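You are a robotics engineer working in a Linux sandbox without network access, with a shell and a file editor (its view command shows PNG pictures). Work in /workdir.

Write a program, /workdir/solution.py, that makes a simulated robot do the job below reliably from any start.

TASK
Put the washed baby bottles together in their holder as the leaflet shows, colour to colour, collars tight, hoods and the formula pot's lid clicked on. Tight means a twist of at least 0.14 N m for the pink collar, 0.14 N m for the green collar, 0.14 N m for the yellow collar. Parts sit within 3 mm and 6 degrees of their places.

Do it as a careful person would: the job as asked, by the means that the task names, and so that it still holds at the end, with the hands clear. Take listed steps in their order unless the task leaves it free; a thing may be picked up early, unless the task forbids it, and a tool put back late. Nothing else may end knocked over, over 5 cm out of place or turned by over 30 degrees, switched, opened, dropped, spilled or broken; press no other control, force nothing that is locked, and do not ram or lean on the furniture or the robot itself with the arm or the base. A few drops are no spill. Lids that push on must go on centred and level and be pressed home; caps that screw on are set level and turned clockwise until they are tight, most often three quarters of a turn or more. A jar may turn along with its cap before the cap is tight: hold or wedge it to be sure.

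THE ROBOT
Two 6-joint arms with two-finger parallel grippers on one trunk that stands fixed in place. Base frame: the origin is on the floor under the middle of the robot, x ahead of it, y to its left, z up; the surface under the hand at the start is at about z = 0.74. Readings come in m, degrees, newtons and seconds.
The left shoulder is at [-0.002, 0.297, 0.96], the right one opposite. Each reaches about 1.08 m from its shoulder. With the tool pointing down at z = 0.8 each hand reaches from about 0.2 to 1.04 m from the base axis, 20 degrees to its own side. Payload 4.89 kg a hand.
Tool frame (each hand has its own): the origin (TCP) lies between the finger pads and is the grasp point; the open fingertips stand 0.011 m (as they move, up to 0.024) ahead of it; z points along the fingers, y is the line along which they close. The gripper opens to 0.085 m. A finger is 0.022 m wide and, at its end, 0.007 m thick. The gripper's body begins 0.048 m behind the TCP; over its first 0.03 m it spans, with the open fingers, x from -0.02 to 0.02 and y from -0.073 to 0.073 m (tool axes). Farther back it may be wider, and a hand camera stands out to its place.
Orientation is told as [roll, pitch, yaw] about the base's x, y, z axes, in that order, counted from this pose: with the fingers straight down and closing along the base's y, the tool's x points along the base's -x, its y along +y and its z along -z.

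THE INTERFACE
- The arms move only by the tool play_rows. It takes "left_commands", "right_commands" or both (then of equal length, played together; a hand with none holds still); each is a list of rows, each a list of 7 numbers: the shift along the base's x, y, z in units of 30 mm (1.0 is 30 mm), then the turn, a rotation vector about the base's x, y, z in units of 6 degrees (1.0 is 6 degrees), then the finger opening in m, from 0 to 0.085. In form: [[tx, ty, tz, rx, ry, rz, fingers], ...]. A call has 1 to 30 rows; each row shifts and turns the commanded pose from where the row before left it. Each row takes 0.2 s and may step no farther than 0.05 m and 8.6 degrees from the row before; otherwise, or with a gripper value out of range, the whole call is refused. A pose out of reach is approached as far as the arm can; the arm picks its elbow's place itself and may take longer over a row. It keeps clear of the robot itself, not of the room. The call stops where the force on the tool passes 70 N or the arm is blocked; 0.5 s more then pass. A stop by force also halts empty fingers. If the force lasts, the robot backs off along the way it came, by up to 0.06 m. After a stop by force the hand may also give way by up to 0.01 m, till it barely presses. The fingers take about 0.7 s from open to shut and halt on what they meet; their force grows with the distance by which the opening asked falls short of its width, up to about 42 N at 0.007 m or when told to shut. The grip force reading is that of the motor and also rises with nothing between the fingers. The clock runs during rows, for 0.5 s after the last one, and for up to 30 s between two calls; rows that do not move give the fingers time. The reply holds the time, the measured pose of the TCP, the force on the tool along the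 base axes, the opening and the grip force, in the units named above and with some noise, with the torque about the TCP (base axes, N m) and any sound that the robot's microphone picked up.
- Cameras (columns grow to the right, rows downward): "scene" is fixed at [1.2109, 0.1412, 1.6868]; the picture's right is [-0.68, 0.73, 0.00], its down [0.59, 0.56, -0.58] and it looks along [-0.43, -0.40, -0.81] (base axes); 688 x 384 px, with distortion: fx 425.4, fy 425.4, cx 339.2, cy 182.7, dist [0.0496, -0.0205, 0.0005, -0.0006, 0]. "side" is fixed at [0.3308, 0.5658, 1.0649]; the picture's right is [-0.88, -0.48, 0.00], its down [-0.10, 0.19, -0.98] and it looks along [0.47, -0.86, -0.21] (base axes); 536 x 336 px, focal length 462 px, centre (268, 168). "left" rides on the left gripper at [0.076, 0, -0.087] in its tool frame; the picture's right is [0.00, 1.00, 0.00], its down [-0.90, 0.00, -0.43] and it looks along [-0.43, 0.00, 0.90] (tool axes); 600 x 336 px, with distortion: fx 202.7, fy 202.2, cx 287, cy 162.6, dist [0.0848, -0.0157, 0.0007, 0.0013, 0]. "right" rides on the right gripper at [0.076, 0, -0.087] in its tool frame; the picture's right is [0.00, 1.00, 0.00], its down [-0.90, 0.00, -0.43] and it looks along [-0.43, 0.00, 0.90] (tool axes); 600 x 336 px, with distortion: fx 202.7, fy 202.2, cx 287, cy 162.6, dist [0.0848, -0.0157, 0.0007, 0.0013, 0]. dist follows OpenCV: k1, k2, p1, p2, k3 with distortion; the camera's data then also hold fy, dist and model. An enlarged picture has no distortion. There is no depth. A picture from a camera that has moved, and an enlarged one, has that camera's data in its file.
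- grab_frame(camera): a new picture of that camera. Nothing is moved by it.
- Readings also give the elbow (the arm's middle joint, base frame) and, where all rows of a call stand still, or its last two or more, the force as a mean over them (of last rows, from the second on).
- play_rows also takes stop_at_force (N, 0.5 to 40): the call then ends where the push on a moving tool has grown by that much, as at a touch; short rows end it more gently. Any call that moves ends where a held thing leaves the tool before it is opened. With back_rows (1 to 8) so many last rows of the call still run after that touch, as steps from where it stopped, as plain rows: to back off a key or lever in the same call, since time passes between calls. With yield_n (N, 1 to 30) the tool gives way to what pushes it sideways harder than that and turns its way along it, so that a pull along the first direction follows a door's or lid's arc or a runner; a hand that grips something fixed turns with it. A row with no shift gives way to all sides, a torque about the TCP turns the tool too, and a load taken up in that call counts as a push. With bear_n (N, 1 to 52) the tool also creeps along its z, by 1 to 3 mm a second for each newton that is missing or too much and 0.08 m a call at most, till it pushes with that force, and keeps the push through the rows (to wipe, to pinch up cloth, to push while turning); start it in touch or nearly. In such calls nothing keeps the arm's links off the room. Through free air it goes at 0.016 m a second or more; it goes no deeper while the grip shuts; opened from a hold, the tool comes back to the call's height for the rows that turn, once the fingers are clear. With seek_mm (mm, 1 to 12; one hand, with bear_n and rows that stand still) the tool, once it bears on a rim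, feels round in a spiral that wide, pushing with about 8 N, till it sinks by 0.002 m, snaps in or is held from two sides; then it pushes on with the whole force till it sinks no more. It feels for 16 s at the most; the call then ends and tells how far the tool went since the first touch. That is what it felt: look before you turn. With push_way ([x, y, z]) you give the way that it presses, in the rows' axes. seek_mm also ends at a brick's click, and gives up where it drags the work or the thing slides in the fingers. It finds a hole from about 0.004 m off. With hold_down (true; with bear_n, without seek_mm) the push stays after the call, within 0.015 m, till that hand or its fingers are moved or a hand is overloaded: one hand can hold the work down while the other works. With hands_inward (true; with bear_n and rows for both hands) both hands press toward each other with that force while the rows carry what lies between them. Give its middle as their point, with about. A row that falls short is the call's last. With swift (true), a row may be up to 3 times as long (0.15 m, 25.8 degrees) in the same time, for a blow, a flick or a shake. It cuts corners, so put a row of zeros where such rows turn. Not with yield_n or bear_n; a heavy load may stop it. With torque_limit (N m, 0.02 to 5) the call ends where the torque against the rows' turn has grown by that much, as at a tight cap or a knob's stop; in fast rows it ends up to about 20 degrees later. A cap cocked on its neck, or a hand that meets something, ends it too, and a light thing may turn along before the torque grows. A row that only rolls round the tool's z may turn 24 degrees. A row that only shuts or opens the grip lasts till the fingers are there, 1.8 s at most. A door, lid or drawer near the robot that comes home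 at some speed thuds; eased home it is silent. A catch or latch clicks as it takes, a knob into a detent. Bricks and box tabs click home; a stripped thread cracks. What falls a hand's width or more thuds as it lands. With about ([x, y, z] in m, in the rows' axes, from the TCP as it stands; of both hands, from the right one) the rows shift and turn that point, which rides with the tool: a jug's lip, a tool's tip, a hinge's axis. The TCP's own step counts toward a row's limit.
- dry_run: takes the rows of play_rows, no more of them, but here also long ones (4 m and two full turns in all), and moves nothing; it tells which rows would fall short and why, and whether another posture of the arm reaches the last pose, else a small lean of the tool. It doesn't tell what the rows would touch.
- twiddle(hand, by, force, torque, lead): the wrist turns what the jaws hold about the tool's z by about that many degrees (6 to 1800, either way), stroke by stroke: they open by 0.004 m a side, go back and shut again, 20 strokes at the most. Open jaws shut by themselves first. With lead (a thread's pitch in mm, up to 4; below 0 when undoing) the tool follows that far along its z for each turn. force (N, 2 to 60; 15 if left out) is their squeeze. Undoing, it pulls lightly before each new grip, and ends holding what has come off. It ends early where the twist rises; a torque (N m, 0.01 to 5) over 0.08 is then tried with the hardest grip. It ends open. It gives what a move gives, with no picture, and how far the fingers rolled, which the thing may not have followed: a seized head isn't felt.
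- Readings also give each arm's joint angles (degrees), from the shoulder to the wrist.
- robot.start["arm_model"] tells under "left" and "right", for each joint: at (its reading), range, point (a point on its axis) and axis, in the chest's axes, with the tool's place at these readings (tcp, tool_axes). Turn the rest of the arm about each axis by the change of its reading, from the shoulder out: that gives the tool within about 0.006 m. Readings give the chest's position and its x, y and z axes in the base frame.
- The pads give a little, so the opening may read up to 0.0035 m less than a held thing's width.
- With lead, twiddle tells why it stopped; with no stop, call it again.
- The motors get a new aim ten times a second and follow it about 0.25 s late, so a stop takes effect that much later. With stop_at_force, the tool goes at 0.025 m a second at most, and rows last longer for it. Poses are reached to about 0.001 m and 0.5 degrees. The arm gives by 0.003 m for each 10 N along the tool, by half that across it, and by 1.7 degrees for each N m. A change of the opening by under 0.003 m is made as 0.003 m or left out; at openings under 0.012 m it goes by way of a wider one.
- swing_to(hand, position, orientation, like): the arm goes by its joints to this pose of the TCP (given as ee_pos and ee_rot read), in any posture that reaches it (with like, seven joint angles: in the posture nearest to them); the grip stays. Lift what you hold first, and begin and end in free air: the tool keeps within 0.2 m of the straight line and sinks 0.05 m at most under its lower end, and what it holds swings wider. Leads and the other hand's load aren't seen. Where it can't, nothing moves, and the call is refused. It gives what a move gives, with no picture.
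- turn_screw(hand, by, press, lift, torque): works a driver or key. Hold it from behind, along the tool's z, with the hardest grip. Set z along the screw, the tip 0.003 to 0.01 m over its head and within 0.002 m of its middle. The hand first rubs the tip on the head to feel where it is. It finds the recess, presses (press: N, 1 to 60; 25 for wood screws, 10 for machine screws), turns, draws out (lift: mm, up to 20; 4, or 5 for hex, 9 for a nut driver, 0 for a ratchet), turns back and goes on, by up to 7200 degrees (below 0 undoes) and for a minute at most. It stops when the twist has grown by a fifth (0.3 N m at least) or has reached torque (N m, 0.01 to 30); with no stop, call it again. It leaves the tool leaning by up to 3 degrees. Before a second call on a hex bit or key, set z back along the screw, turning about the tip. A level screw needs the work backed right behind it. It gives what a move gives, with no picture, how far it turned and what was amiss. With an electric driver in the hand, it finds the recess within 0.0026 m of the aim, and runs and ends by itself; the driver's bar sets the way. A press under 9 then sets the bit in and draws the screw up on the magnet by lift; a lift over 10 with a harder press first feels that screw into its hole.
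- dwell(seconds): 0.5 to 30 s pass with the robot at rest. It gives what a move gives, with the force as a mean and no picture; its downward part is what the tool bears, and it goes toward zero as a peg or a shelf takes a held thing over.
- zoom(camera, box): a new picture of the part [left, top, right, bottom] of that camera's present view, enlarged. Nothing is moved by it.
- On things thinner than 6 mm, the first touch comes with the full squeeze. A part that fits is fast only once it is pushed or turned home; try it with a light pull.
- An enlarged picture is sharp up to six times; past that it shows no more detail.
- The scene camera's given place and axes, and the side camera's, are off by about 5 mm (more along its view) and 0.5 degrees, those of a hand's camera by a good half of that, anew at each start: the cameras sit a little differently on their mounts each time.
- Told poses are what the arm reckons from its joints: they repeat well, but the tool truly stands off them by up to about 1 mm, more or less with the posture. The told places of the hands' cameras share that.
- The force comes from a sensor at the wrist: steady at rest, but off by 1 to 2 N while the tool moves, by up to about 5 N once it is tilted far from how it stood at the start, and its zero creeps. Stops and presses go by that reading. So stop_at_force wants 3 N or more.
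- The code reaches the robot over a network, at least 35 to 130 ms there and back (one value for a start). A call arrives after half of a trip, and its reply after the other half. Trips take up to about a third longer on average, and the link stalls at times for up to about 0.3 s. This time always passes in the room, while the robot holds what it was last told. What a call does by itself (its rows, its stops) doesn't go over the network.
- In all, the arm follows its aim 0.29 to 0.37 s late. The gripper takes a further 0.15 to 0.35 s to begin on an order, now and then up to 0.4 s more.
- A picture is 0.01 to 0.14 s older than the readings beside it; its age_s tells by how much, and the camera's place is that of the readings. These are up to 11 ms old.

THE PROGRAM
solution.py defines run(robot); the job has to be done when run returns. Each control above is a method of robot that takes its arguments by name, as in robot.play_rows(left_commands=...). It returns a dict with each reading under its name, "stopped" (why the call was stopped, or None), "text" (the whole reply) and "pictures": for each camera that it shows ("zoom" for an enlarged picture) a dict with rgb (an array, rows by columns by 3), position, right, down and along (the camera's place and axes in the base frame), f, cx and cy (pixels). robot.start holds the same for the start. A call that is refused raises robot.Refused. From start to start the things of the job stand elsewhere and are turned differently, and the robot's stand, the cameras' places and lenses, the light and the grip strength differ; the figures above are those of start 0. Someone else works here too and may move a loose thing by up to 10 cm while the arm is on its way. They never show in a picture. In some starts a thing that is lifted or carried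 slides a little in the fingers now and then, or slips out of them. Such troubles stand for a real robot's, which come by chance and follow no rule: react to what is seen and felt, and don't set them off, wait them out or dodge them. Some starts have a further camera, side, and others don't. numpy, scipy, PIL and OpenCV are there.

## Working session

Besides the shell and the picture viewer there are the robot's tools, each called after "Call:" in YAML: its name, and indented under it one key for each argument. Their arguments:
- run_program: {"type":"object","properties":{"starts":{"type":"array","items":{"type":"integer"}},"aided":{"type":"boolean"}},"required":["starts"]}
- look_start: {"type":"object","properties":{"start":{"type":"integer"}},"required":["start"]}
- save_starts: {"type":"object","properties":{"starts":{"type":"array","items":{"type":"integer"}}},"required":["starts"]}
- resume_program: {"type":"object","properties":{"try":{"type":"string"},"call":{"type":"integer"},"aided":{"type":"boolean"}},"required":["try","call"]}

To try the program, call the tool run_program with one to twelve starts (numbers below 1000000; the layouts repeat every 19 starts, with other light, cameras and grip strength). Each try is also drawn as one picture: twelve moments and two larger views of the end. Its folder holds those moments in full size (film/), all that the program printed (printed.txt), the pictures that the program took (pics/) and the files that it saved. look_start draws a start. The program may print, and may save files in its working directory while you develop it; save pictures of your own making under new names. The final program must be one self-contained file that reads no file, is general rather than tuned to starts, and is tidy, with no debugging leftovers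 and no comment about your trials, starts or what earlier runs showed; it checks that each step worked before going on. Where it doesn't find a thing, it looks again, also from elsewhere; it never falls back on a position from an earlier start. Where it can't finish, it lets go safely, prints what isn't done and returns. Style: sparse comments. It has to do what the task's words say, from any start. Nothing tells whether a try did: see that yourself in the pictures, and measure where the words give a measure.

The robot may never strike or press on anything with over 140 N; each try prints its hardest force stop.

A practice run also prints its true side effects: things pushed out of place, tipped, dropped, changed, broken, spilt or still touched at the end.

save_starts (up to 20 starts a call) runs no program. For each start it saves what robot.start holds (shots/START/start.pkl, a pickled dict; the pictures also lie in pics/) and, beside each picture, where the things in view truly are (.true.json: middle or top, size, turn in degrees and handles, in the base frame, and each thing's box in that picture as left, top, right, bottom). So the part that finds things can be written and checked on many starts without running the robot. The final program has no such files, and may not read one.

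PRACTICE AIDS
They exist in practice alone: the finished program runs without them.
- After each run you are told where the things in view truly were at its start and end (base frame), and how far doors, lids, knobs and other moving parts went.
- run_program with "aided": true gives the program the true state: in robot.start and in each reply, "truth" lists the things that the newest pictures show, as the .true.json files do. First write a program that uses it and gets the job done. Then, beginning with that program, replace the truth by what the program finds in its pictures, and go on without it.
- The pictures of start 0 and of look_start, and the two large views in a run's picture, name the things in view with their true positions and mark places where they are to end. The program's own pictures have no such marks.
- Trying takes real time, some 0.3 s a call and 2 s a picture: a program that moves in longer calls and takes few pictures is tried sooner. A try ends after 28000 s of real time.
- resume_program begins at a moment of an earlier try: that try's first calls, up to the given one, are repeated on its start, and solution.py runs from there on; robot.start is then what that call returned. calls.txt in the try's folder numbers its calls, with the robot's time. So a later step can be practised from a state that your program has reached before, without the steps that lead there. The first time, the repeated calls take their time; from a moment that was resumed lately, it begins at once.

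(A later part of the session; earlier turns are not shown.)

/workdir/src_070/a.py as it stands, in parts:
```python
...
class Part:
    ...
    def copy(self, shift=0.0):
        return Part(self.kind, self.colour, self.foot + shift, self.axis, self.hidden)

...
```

View /tmp/ends.png

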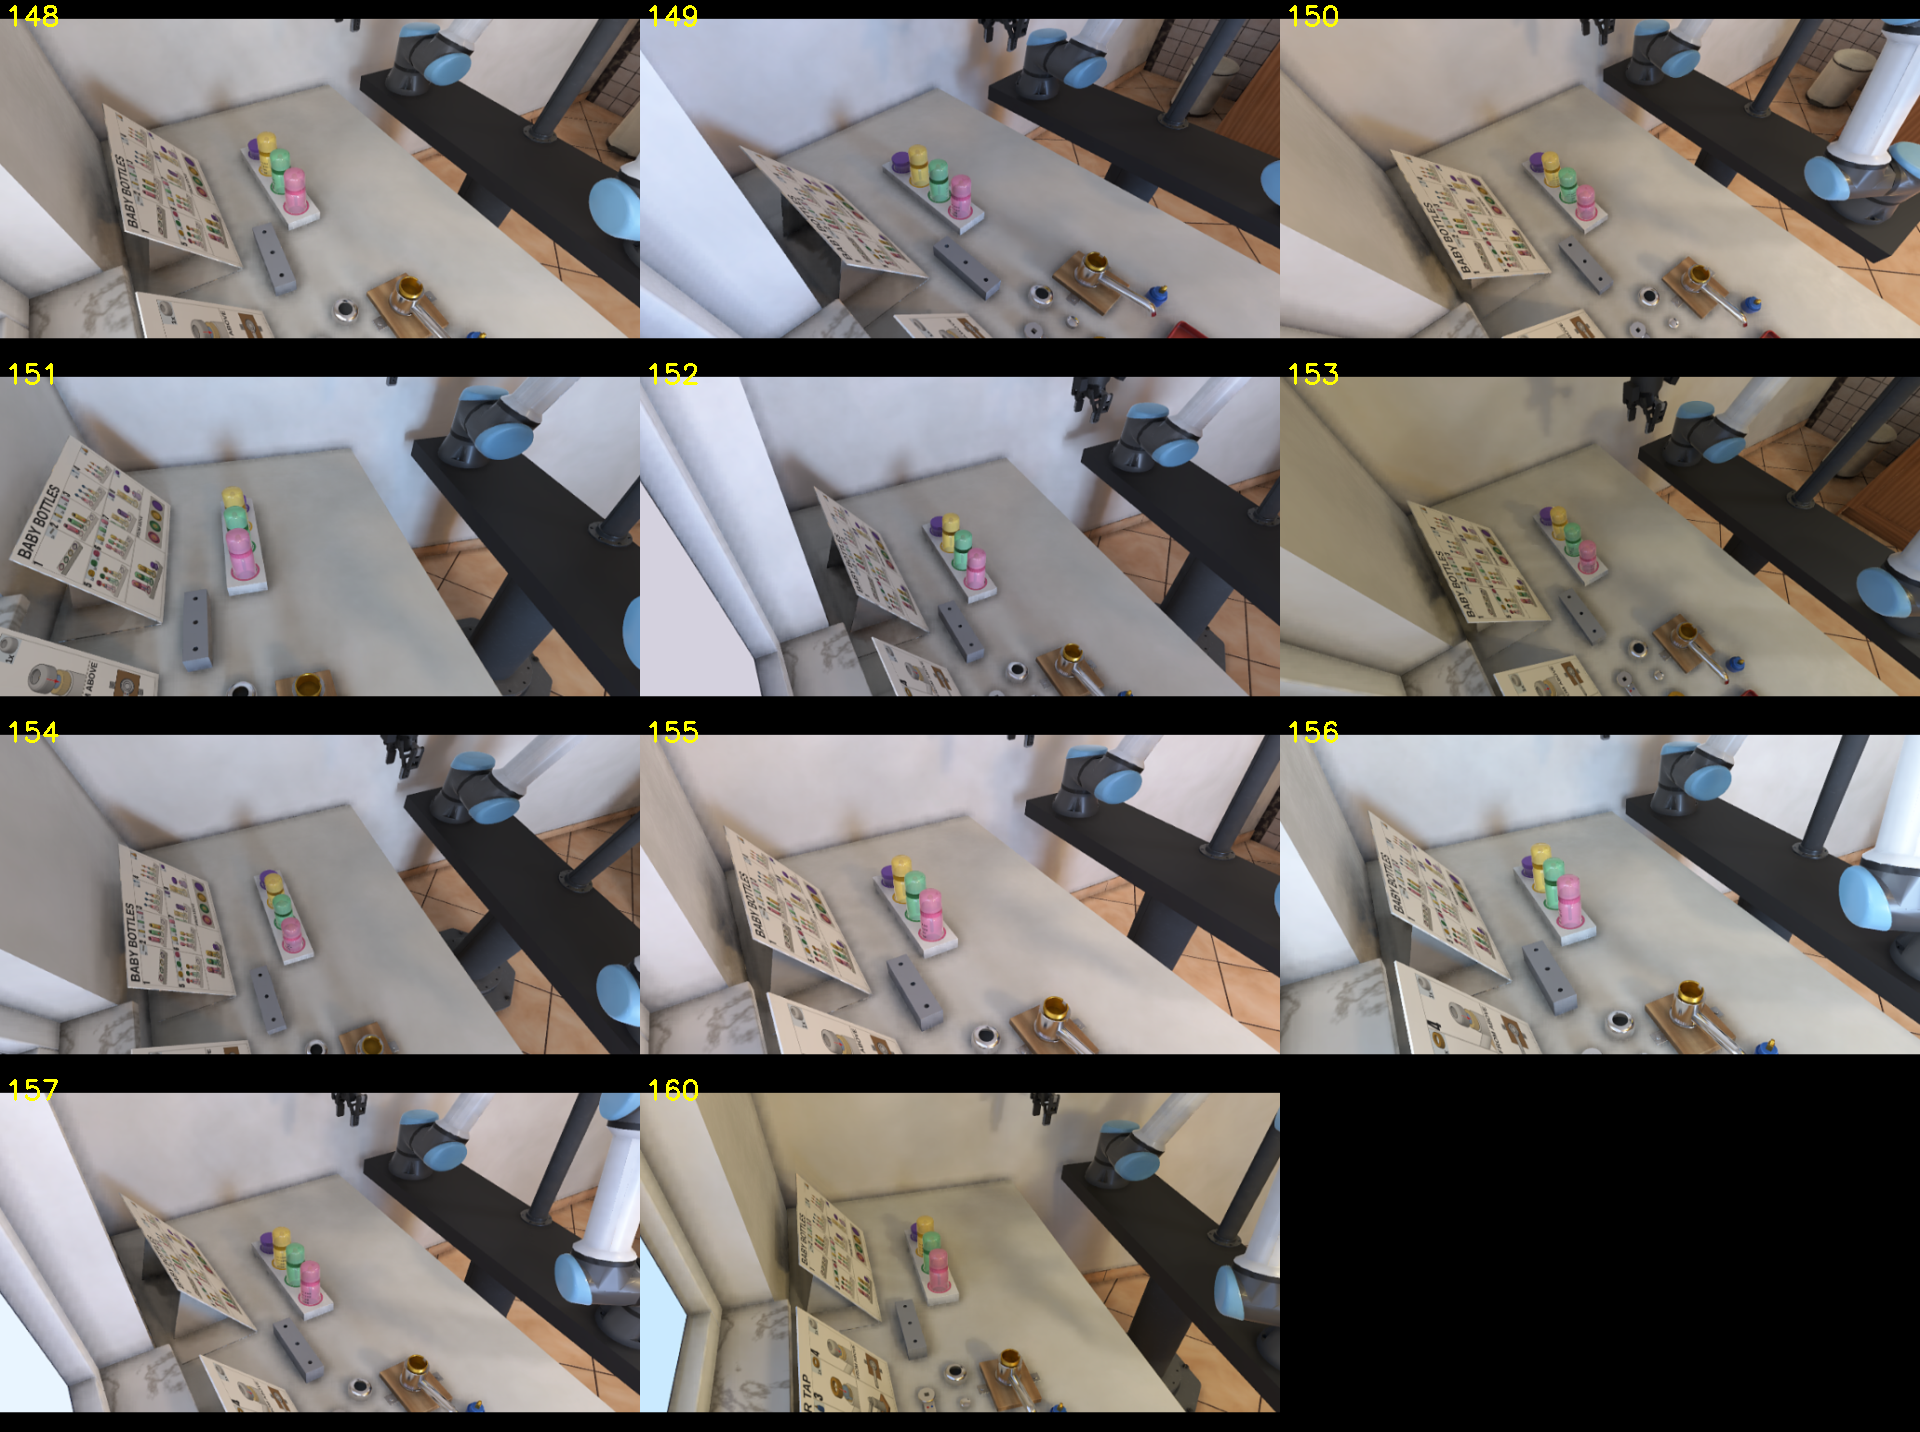

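```bash
cd /workdir && python - <<'E'
import glob,cv2,numpy as np
ds=[d for d in sorted(glob.glob('runs/070_*'))]
tiles=[]
for d in ds:
    ps=sorted(glob.glob(d+'/pics/*_right.png'),key=lambda p:int(p.split('/')[-1].split('_')[0]))
    im=cv2.imread(ps[-1])
    cv2.putText(im,d[-3:],(5,25),0,0.9,(0,255,255),2)
    tiles.append(cv2.resize(im,(600,336)))
cv2.imwrite('/tmp/lids.png',np.vstack([np.hstack(tiles[i:i+3]) for i in range(0,12,3)]))
E
sed -n 1355,1380p solution.py; sed -n 1768,1903p solution.py
```

```text
# ---------------------------------------------------------------- the job

# Places to look at for loose parts, counted from the holder's middle, each with the camera's heading.
SURVEY = [(-0.2, -0.15, 0), (-0.03, -0.27, -90), (0.12, -0.22, -15), (0.12, 0.22, 15), (-0.03, 0.28, 75), (-0.2, 0.17, 15)]
LOOKOUTS = [('left', PARKED['left']), ('right', PARKED['right']), ('right', pose([0.6, -0.15, 1.13], tool_axes(0)))]
# The thread's pitch, the turn that runs a collar down it, the small turns after that, and the twist sought.
PITCH, FREE_RUN, NUDGE, TIGHT = 0.003, np.radians(600), np.radians(6), 0.21
# The length at the foot of a fitted part that does not show.
SUNK = {'bottle': 0.035, 'pot': 0.03, 'tube': 0.08}
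# How far over its seat a part may come to rest: when it has gone in, and when it is only caught on an edge.
LANDINGS = {'bottle': (0.012, 0.035), 'tube': (0.025, 0.025), 'collar': (0.0085, 0.023), 'hood': (0.0045, 0.014),
            'pot': (0.012, 0.035), 'lid': (0.0035, 0.012)}
# Finger openings for a teat: to carry it, to leave it round enough to centre itself, and to let it drop.
TEAT_FIRM, TEAT_LIGHT, TEAT_FREE = 0.0195, 0.0228, 0.029
TEAT_SEARCH = 0.0022 * np.array([(0, 0, 0), (1, 0, 0), (-1, 0, 0), (0, 1, 0), (0, -1, 0), (1, 1, 0), (-1, -1, 0),
                                 (1, -1, 0), (-1, 1, 0)])
# Finger openings asked on the parts that must not get the full squeeze, by their widths.
SPARING = {BITES['teat'][1]: TEAT_FIRM, BITES['tube'][1]: 0.026}
# How far, along and about the tool's axes, the parts that are not held rigidly may sit off in the fingers.
PLAY_IN_FINGERS = {'tube': [0.001, 0.0001, 0.001, 0.03, 0.03, 0.03], 'teat': [0.0002, 0.0012, 0.0006, 0.03, 0.002, 0.001]}
HOPS, PLAY_IN_WELL = (0.0015, 0.0015, 0.0013, 0.0011), 0.002
SNAPPING = ('hood', 'lid')
# Finger openings at which the fingertips rest on the rim of a part that is open on top.
RIMS = {'bottle': 0.026, 'collar': 0.033, 'pot': 0.041}
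ATTEMPTS = 16

    def run_down(self, collar, angle):
        """Turns the gripped collar down its thread, and returns how far it sank."""
        arm = self.right
        level = arm.pose
        arm.press(7)
        top = shifted(level, UP * arm.above(level))
        arm.press(7, [shifted(turned(top, rot(2, -a), collar.foot), -UP * PITCH * a / (2 * np.pi))
                      for a in np.linspace(0, angle, int(angle / 0.13) + 2)[1:]], rest=3)
        return np.clip(-arm.above(top), 0, 0.0005 + PITCH * angle / (2 * np.pi))

    def tighten(self, collar, length, idle, wanted):
        """Wedges the bottle in its well by leaning it, and nudges the collar on. Returns the twists felt."""
        arm, leans = self.right, np.linspace(0, LEAN, 7)[1:]
        leaned = self.planner.leaned(pose(collar.foot), collar, LEAN)
        centre, axis = leaned[:3, 3], leaned[:3, 2]
        arm.press(15, [self.planner.leaned(arm.pose, collar, a) for a in leans], way=-axis)
        twists = []
        while (len(twists) + 1) * NUDGE < min(length, 2.5) and sum(twist > TIGHT for twist in twists) < wanted:
            arm.press(15, [turned(arm.pose, turn(-axis * NUDGE * k / 3), centre) for k in (1, 2, 3)], 2, -axis)
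            twists.append((arm.read('ft_torque') - idle + np.cross(arm.pose[:3, 3] - centre, arm.read('force'))) @ axis)
        arm.press(8, [self.planner.leaned(arm.pose, collar, -a) for a in leans])
        return twists

    def recover(self, well):
        """Frees the hand after a step has gone wrong, looks the holder over, and finds the part again."""
        arm, world = self.active, self.world
        if arm.held is None:
            self.lost_at = np.append(arm.pose[:2, 3], TABLE)
            arm.play(opening=min(0.085, max(arm.opening, arm.read('gripper_width') + 0.01)))
            arm.play([backed(arm.pose, 0.05)], step=0.01)
        else:
            arm.play([shifted(arm.pose, UP * 0.02)], step=0.01)
            self.plan = self.planner.putting_down(self.plan, well)
            self.set_down()
        lost = self.touched
        world.loose = [part for part in world.loose if part is not lost]
        views = self.review()
        if lost and len(world.alike(lost.sort)) < world.needed()[lost.sort]:
            self.search(lost.sort, chain([views], self.wider_looks()))
        else:
            world.observe(views)

    def review(self):
        """Follows the holder, notes what has dropped into its place or come off, and returns the views taken."""
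        world = self.world
        views = [self.look_at(world.holder[:3, 3] + UP * 0.08, 0.26, yaw) for yaw in (-20, 20)]
        if not self.track(views) and not self.track(views, spot_holder(views)[0]):
            raise Trouble('the holder is not where it was')
        for well in WELLS:
            due = first(world.seat(*step) for step in STEPS if step[1] == well and step not in world.fitted)
            if due and (due.kind, well) != self.absent and self.confirm(views, due, 0.4):
                world.fitted[due.kind, well] = due
            stack = world.stack(well)
            if stack and stack[-1].kind not in ('collar', *SNAPPING) and not self.confirm(views, stack[-1]):
                step = stack[-1].kind, well
                if step not in self.done or step[0] == 'teat' and self.confirm(views, stack[-2]):
                    del world.fitted[step]
        self.done &= set(world.fitted)
        return views

    def attempt(self, action, well, *details):
        self.touched = None
        try:
            return action(well, *details)
        except Trouble as trouble:
            print(f'At the {well} well: {trouble}.')
        for _ in range(3):
            self.planner.failed.append(self.bound_for)
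            try:
                return self.recover(well)
            except Trouble as trouble:
                print(f'While putting that right: {trouble}.')
        if self.active.held:
            raise Trouble('a part cannot be put down')

    def add(self, well, kind):
        def replan(part):
            return self.planner.best([part], well) if part.sort == sort_of(kind, well) else self.planner.staging(part, well)

        self.right.heard = ''
        if (kind, well) not in self.world.fitted:
            parts = self.find(sort_of(kind, well))
            self.touched = first(filter(perched, parts))
            plan = self.planner.best(parts, well)
            if plan is None or sum(norm(spot - plan.part.middle) < 0.02 for spot in self.misses) > 1:
                self.misses.clear()
                return self.drag(plan.part if plan else parts[0])
            self.take(self.approach(plan, replan))
            if not self.plan.fits:
                return self.set_down()
            self.right.heard = ''
            if not any(self.insert(well) for _ in range(2)):
                raise Trouble('the part does not go into its place')
        self.finish(kind, well)

    def bring_out(self, well):
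        """Moves a part that the bottles would shut in, while the way to it is still open."""
        complete = {step: self.world.seat(*step) for step in STEPS}
        plan = first(self.planner.staging(part, well) for part in self.world.loose
                     if part.kind != 'bottle' and not self.planner.graspable(part, [], complete))
        if plan:
            self.take(self.approach(plan, lambda part: self.planner.staging(part, well)))
            self.set_down()

    def work(self):
        for _ in range(3):
            self.attempt(self.bring_out, 'green')
        tries = Counter()
        while True:
            stuck = {well for kind, well in STEPS if tries[kind, well] >= ATTEMPTS and (kind, well) not in self.done}
            step = first(step for step in STEPS if step not in self.done and step[1] not in stuck)
            if step is None:
                return
            tries[step] += 1
            self.attempt(self.add, *step[::-1])

    def stand_clear(self):
        """Lets down whatever is still held, and takes the hand away from the work."""
        arm = self.active
        if arm.held:
            arm.lower(shifted(arm.pose, UP * (TABLE - arm.pose[2, 3])))
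            self.let_go(arm)
        if self.planner:
            self.travel(arm, PARKED[arm.hand])


def run(robot):
    job = Job(robot)
    for stages in ((job.prepare, job.work), (job.stand_clear,)):
        try:
            for stage in stages:
                stage()
        except Trouble as trouble:
            print(f'Stopping: {trouble}.')
    left = [f'{kind} in the {well} well' for kind, well in STEPS if (kind, well) not in job.done]
    print('Not done: ' + ', '.join(left) + '.' if left else 'The bottles and the pot are put together.')
```

View /tmp/lids.png

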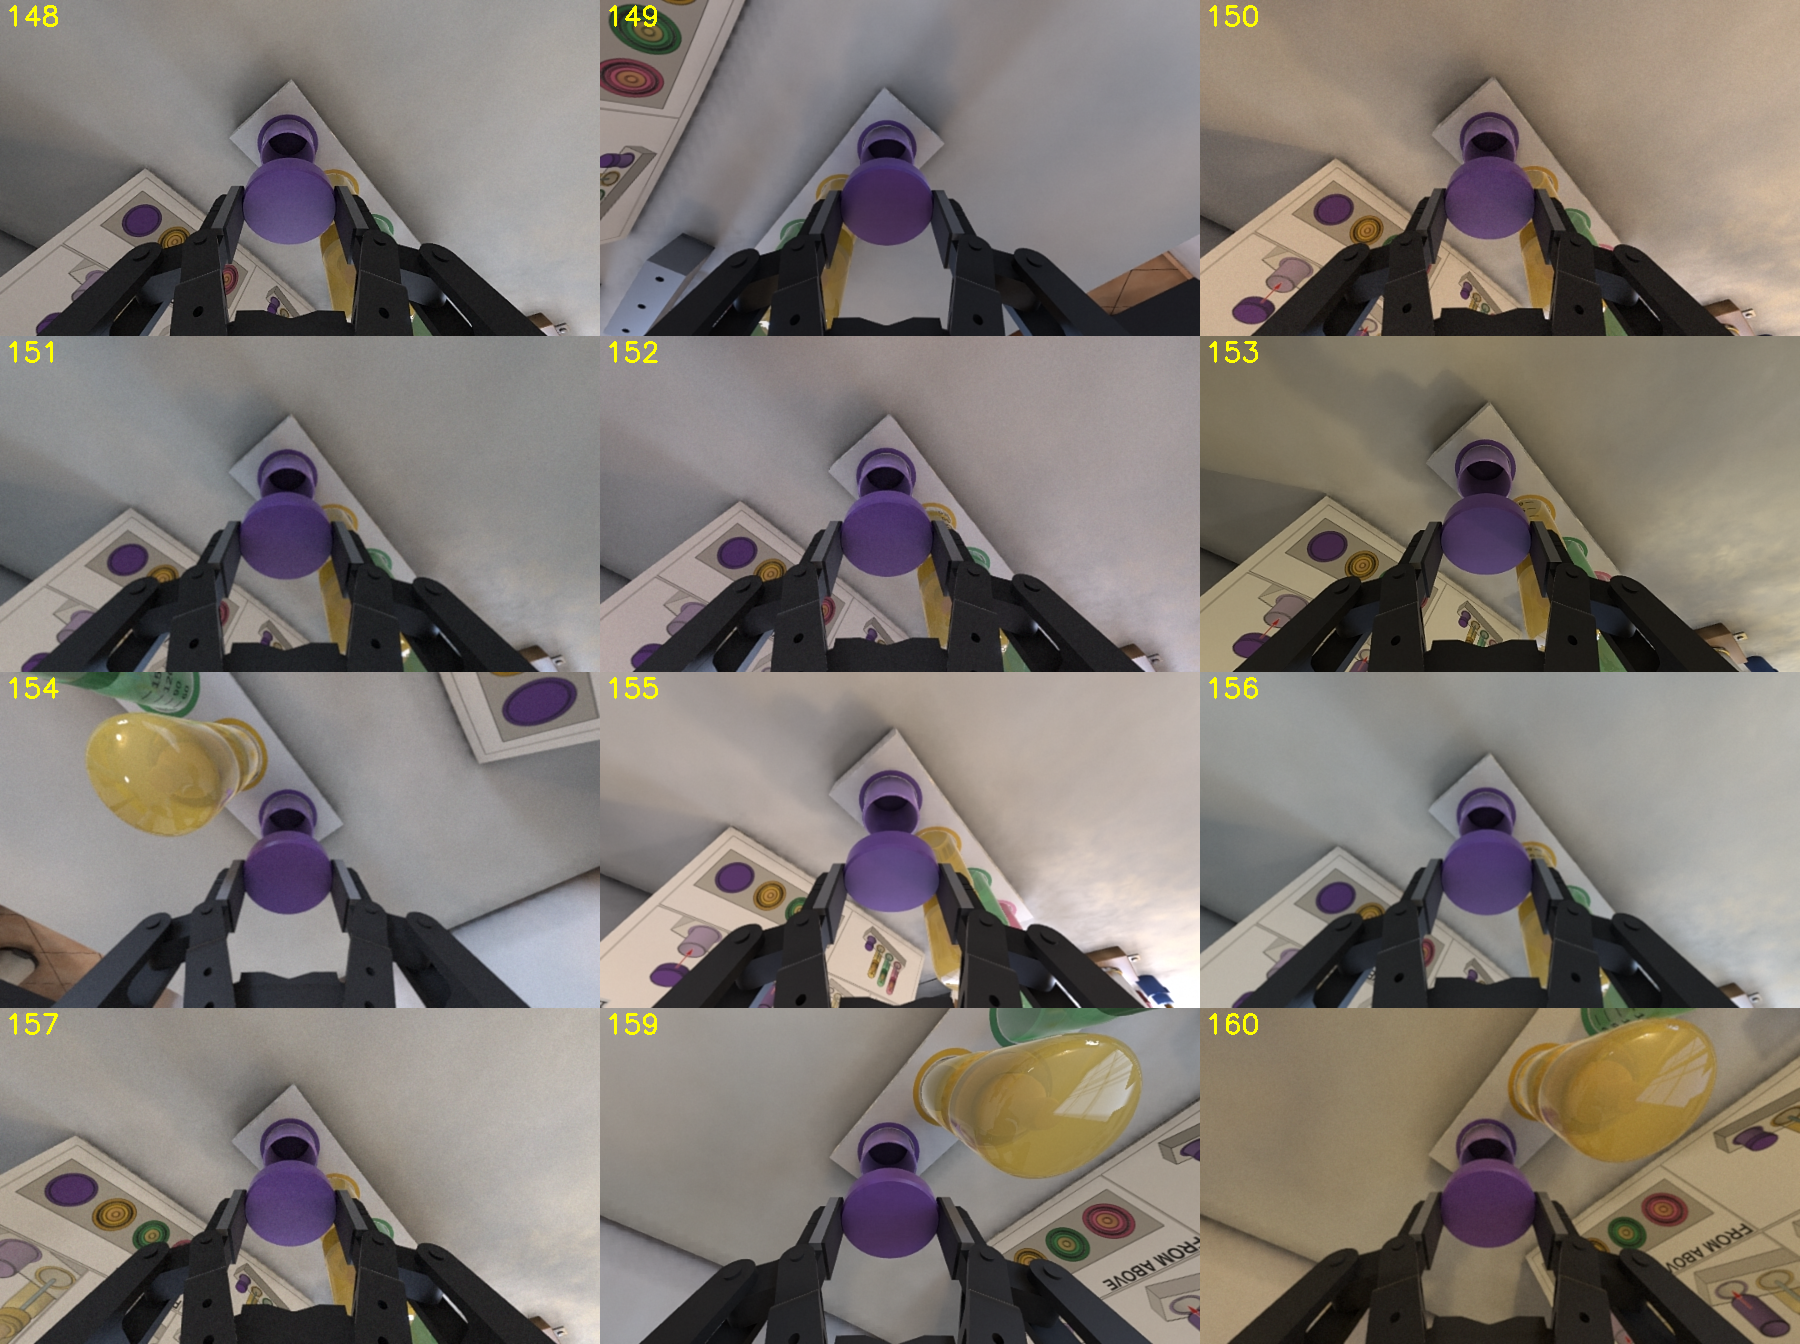

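```bash
cd /workdir && grep -n "def finish" solution.py; sed -n "$(grep -n 'def finish' solution.py | cut -d: -f1),1767p" solution.py; grep -n "heard" solution.py; tail -n 12 runs/070_start151/calls.txt
```

```text
1644:    def finish(self, kind, well):
    def finish(self, kind, well):
        """Makes fast a part that has been let go on its seat, and checks it."""
        arm, part, high = self.right, self.world.fitted[kind, well], 0.0
        if kind == 'collar':
            self.screw(well)
        if kind in RIMS:
            high = self.tap(arm, part, self.world.stack(well), 4, RIMS[kind])
        if kind == 'tube' or kind in SNAPPING and not arm.clicked():
            high = self.tap(arm, part, self.world.stack(well), 5 if kind == 'tube' else 32)
        if high < -0.005:
            self.touched, self.absent = self.world.fitted.pop((kind, well)), (kind, well)
            raise Trouble('the part has come off')
        if high > (0.0015 if kind in SNAPPING else 0.003) and not (kind in SNAPPING and arm.clicked()):
            raise Trouble('the part stands too high')
        if kind in CARRIERS.values():
            view = arm.look()
            self.track([view])
            if not self.confirm([view], self.world.fitted[kind, well]) and kind != 'collar':
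                raise Trouble('the part did not stay in its place')
        self.done.add((kind, well))

    def land(self, kind, T):
        """Lowers the held part onto its seat, and tells whether it got there."""
        arm, (home, caught) = self.right, LANDINGS[kind]

        def down():
            return arm.above(T) < home or arm.clicked()

        arm.play(rest=3)
        idle = arm.read('force'), arm.read('ft_torque')
        short = arm.lower(T, 0.002 if kind == 'tube' else 0.008)
        if not -0.007 < short < caught:
            return False
        for step in HOPS if kind in ('collar', *SNAPPING) else ():
            if not down():
                arm.press(7, rest=6)
            if not down():
                T = self.hop(T, step, *idle)
        for width in (3, 5):
            if not down():
                arm.press(6, seek_mm=width)
        for force in (12, 18, 23) if kind in SNAPPING and down() else ():
            if not arm.clicked():
                arm.press(force, rest=5)
        return down()

    def hop(self, T, step, idle_force, idle_torque):
        """A cap that is off centre bears on the side where its neck is. Sets it down again a step that way."""
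        arm = self.right
        arm.play(rest=3)
        force = arm.read('force') - idle_force
        lever = arm.pose[:3, 3] - arm.held.carried(arm.pose).foot
        way = np.cross(UP, arm.read('ft_torque') - idle_torque + np.cross(lever, force))
        if force[2] > 3:
            T, height = shifted(T, step * way / (norm(way) + 1e-9)), arm.above(T) + 0.005
            arm.go([shifted(arm.pose, UP * 0.005), shifted(T, UP * height)])
            arm.lower(T, 0.008)
        return T

    def seat_teat(self, T):
        """Squeezed, a teat does not go over the vent tube: the fingers slacken, let it drop, and feel for its flange."""
        arm, level = self.right, shifted(T, UP * (self.plan.place[2, 3] - T[2, 3]))
        if arm.lower(shifted(T, UP * 0.014), 0) > 0.004:
            return False
        arm.held = None
        for k, shift in enumerate(TEAT_SEARCH):
            if k:
                arm.play([shifted(arm.pose, UP * 0.003)])
            arm.grip(TEAT_LIGHT)
            if k:
                arm.play([shifted(arm.pose, UP * (0.014 - arm.above(level))), shifted(level, shift + UP * 0.014)], step=0.003)
            arm.lower(shifted(level if k else T, shift))
            arm.ease()
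            arm.play(opening=TEAT_FREE, rest=2)
            high = arm.lower(shifted(level, shift), 0.004)
            if high < 0.0015:
                break
        return True

    def tap(self, arm, part, work, force, opening=0.0, edge=0.011):
        """Presses on a part's top with the fingertips, and returns how much too high it stands."""
        T = self.planner.pressing(arm.hand, part.at(part.length), opening, work, edge=edge)
        if T is None:
            raise Trouble('there is no room to press the part')
        self.travel(arm, shifted(T, UP * 0.05), opening)
        arm.go([shifted(T, UP * 0.02)])
        for options in ({}, {'seek_mm': 3}) if arm.lower(T, 0.007) > -0.005 else ():
            arm.press(force, rest=4 + force // 5, **options)
            arm.ease()
            if arm.above(T) < 0.003 or opening:
                break
        high = arm.above(T)
        arm.go([shifted(arm.pose, UP * 0.055)], step=0.02)
        return high

    def screw(self, well):
        """Turns the collar stroke by stroke till it is tight."""
        collar = self.world.fitted['collar', well].copy(UP * PITCH * FREE_RUN / (2 * np.pi))
        arm, opening = self.right, bites(collar)[1].opening
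        start, length = self.planner.stroke(collar, self.world.stack(well))
        self.travel(arm, backed(start, 0.055), opening)
        arm.play([start], step=0.005, stop_at_force=5)
        if arm.off(start) > 0.004:
            raise Trouble('the fingers met something')
        total, tight = 0.0, 0
        while tight < 3 and total < 2 * FREE_RUN:
            arm.settle(start)
            idle = arm.read('ft_torque')
            arm.play(opening=0.0)
            if total < FREE_RUN - 0.1:
                angle = min(length, FREE_RUN - total)
                sunk = self.run_down(collar, angle)
                collar, start = collar.copy(-UP * sunk), shifted(start, -UP * sunk)
            else:
                twists = self.tighten(collar, length, idle, 3 - tight)
                angle, tight = len(twists) * NUDGE, tight + sum(twist > TIGHT for twist in twists)
            total += angle
            arm.ease()
            arm.play(opening=opening)
            arm.go([turned(start, rot(2, -a), collar.foot) for a in np.linspace(angle, 0, int(angle / 0.13) + 2)])
        arm.go([backed(start, 0.055)], step=0.015)
        if tight < 3:
            raise Trouble('the collar does not get tight')

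1242:        self.held, self.heard, self.idle_force = None, '', np.zeros(3)
1279:            self.heard += ' '.join(line for line in reply['text'].splitlines() if line.startswith('heard'))
1335:        return 'snap' in self.heard or 'click' in self.heard
1847:        self.right.heard = ''
1858:            self.right.heard = ''
666 1254.9 s play_rows
667 1256.1 s play_rows
668 1257.2 s play_rows
669 1258.3 s play_rows
670 1259.7 s play_rows
671 1263.3 s play_rows
672 1265.2 s play_rows
673 1267.0 s play_rows
674 1267.9 s play_rows
675 1269.6 s play_rows
676 1271.3 s play_rows
677 1274.9 s play_rows
```

```bash
cd /workdir && python - <<'E'
import glob,cv2,numpy as np
ds=sorted(glob.glob('runs/070_*'))
tiles=[]
for d in ds:
    im=cv2.imread(d+'/film.png'); h=im.shape[0]
    t=im[h-380:h-20,640:1280].copy()
    cv2.putText(t,d[-3:],(5,25),0,0.9,(0,0,255),2)
    tiles.append(t)
cv2.imwrite('/tmp/ends2.png',np.vstack([np.hstack(tiles[i:i+3]) for i in range(0,12,3)]))
E
```

```text
(no output)
```

View /tmp/ends2.png

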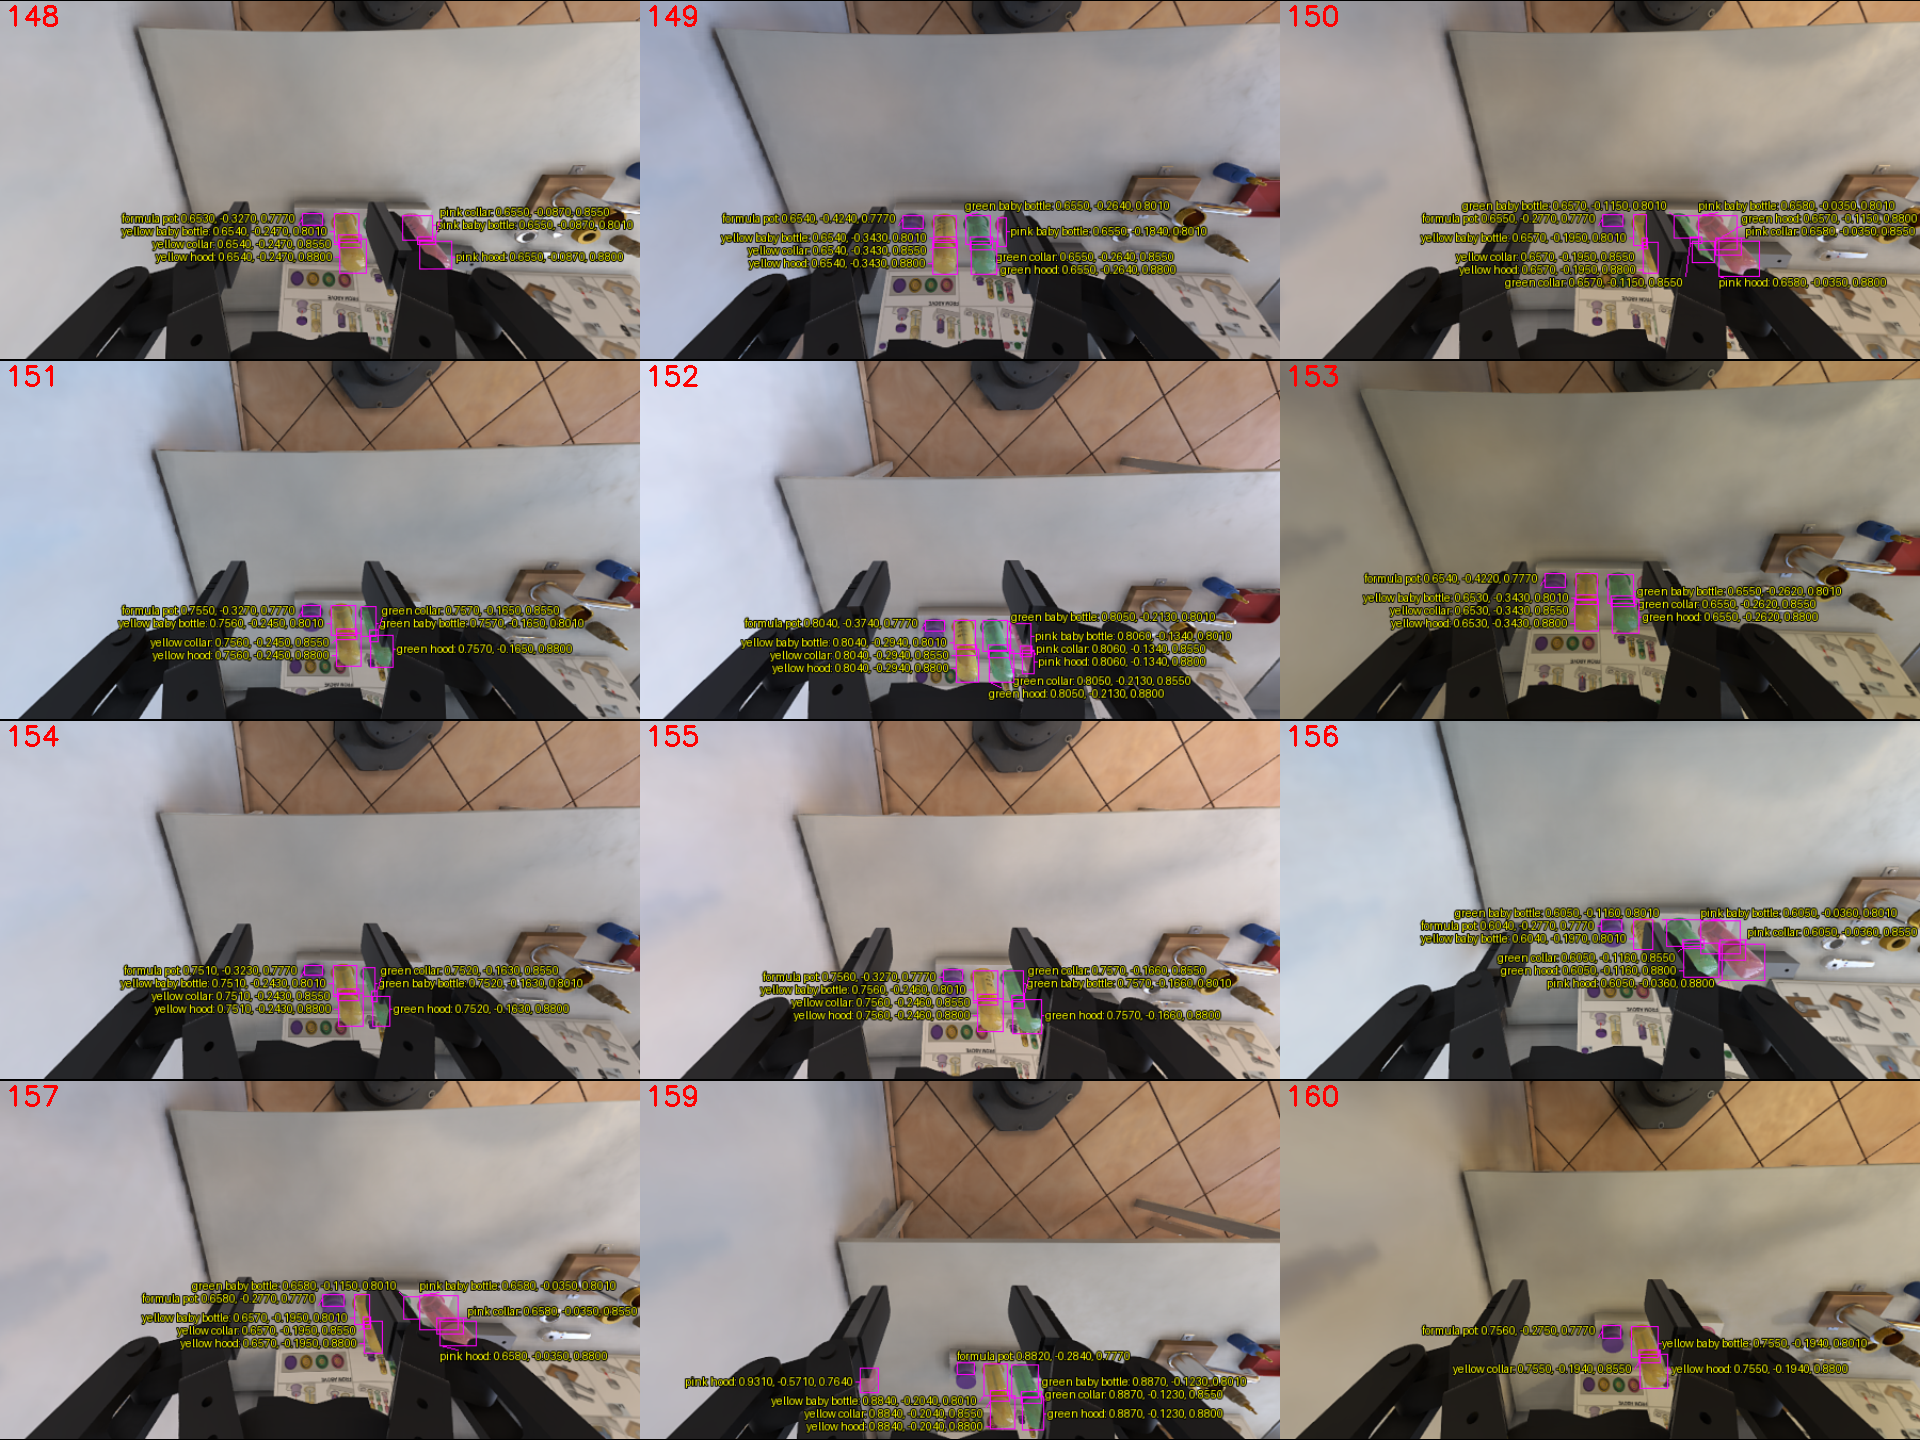

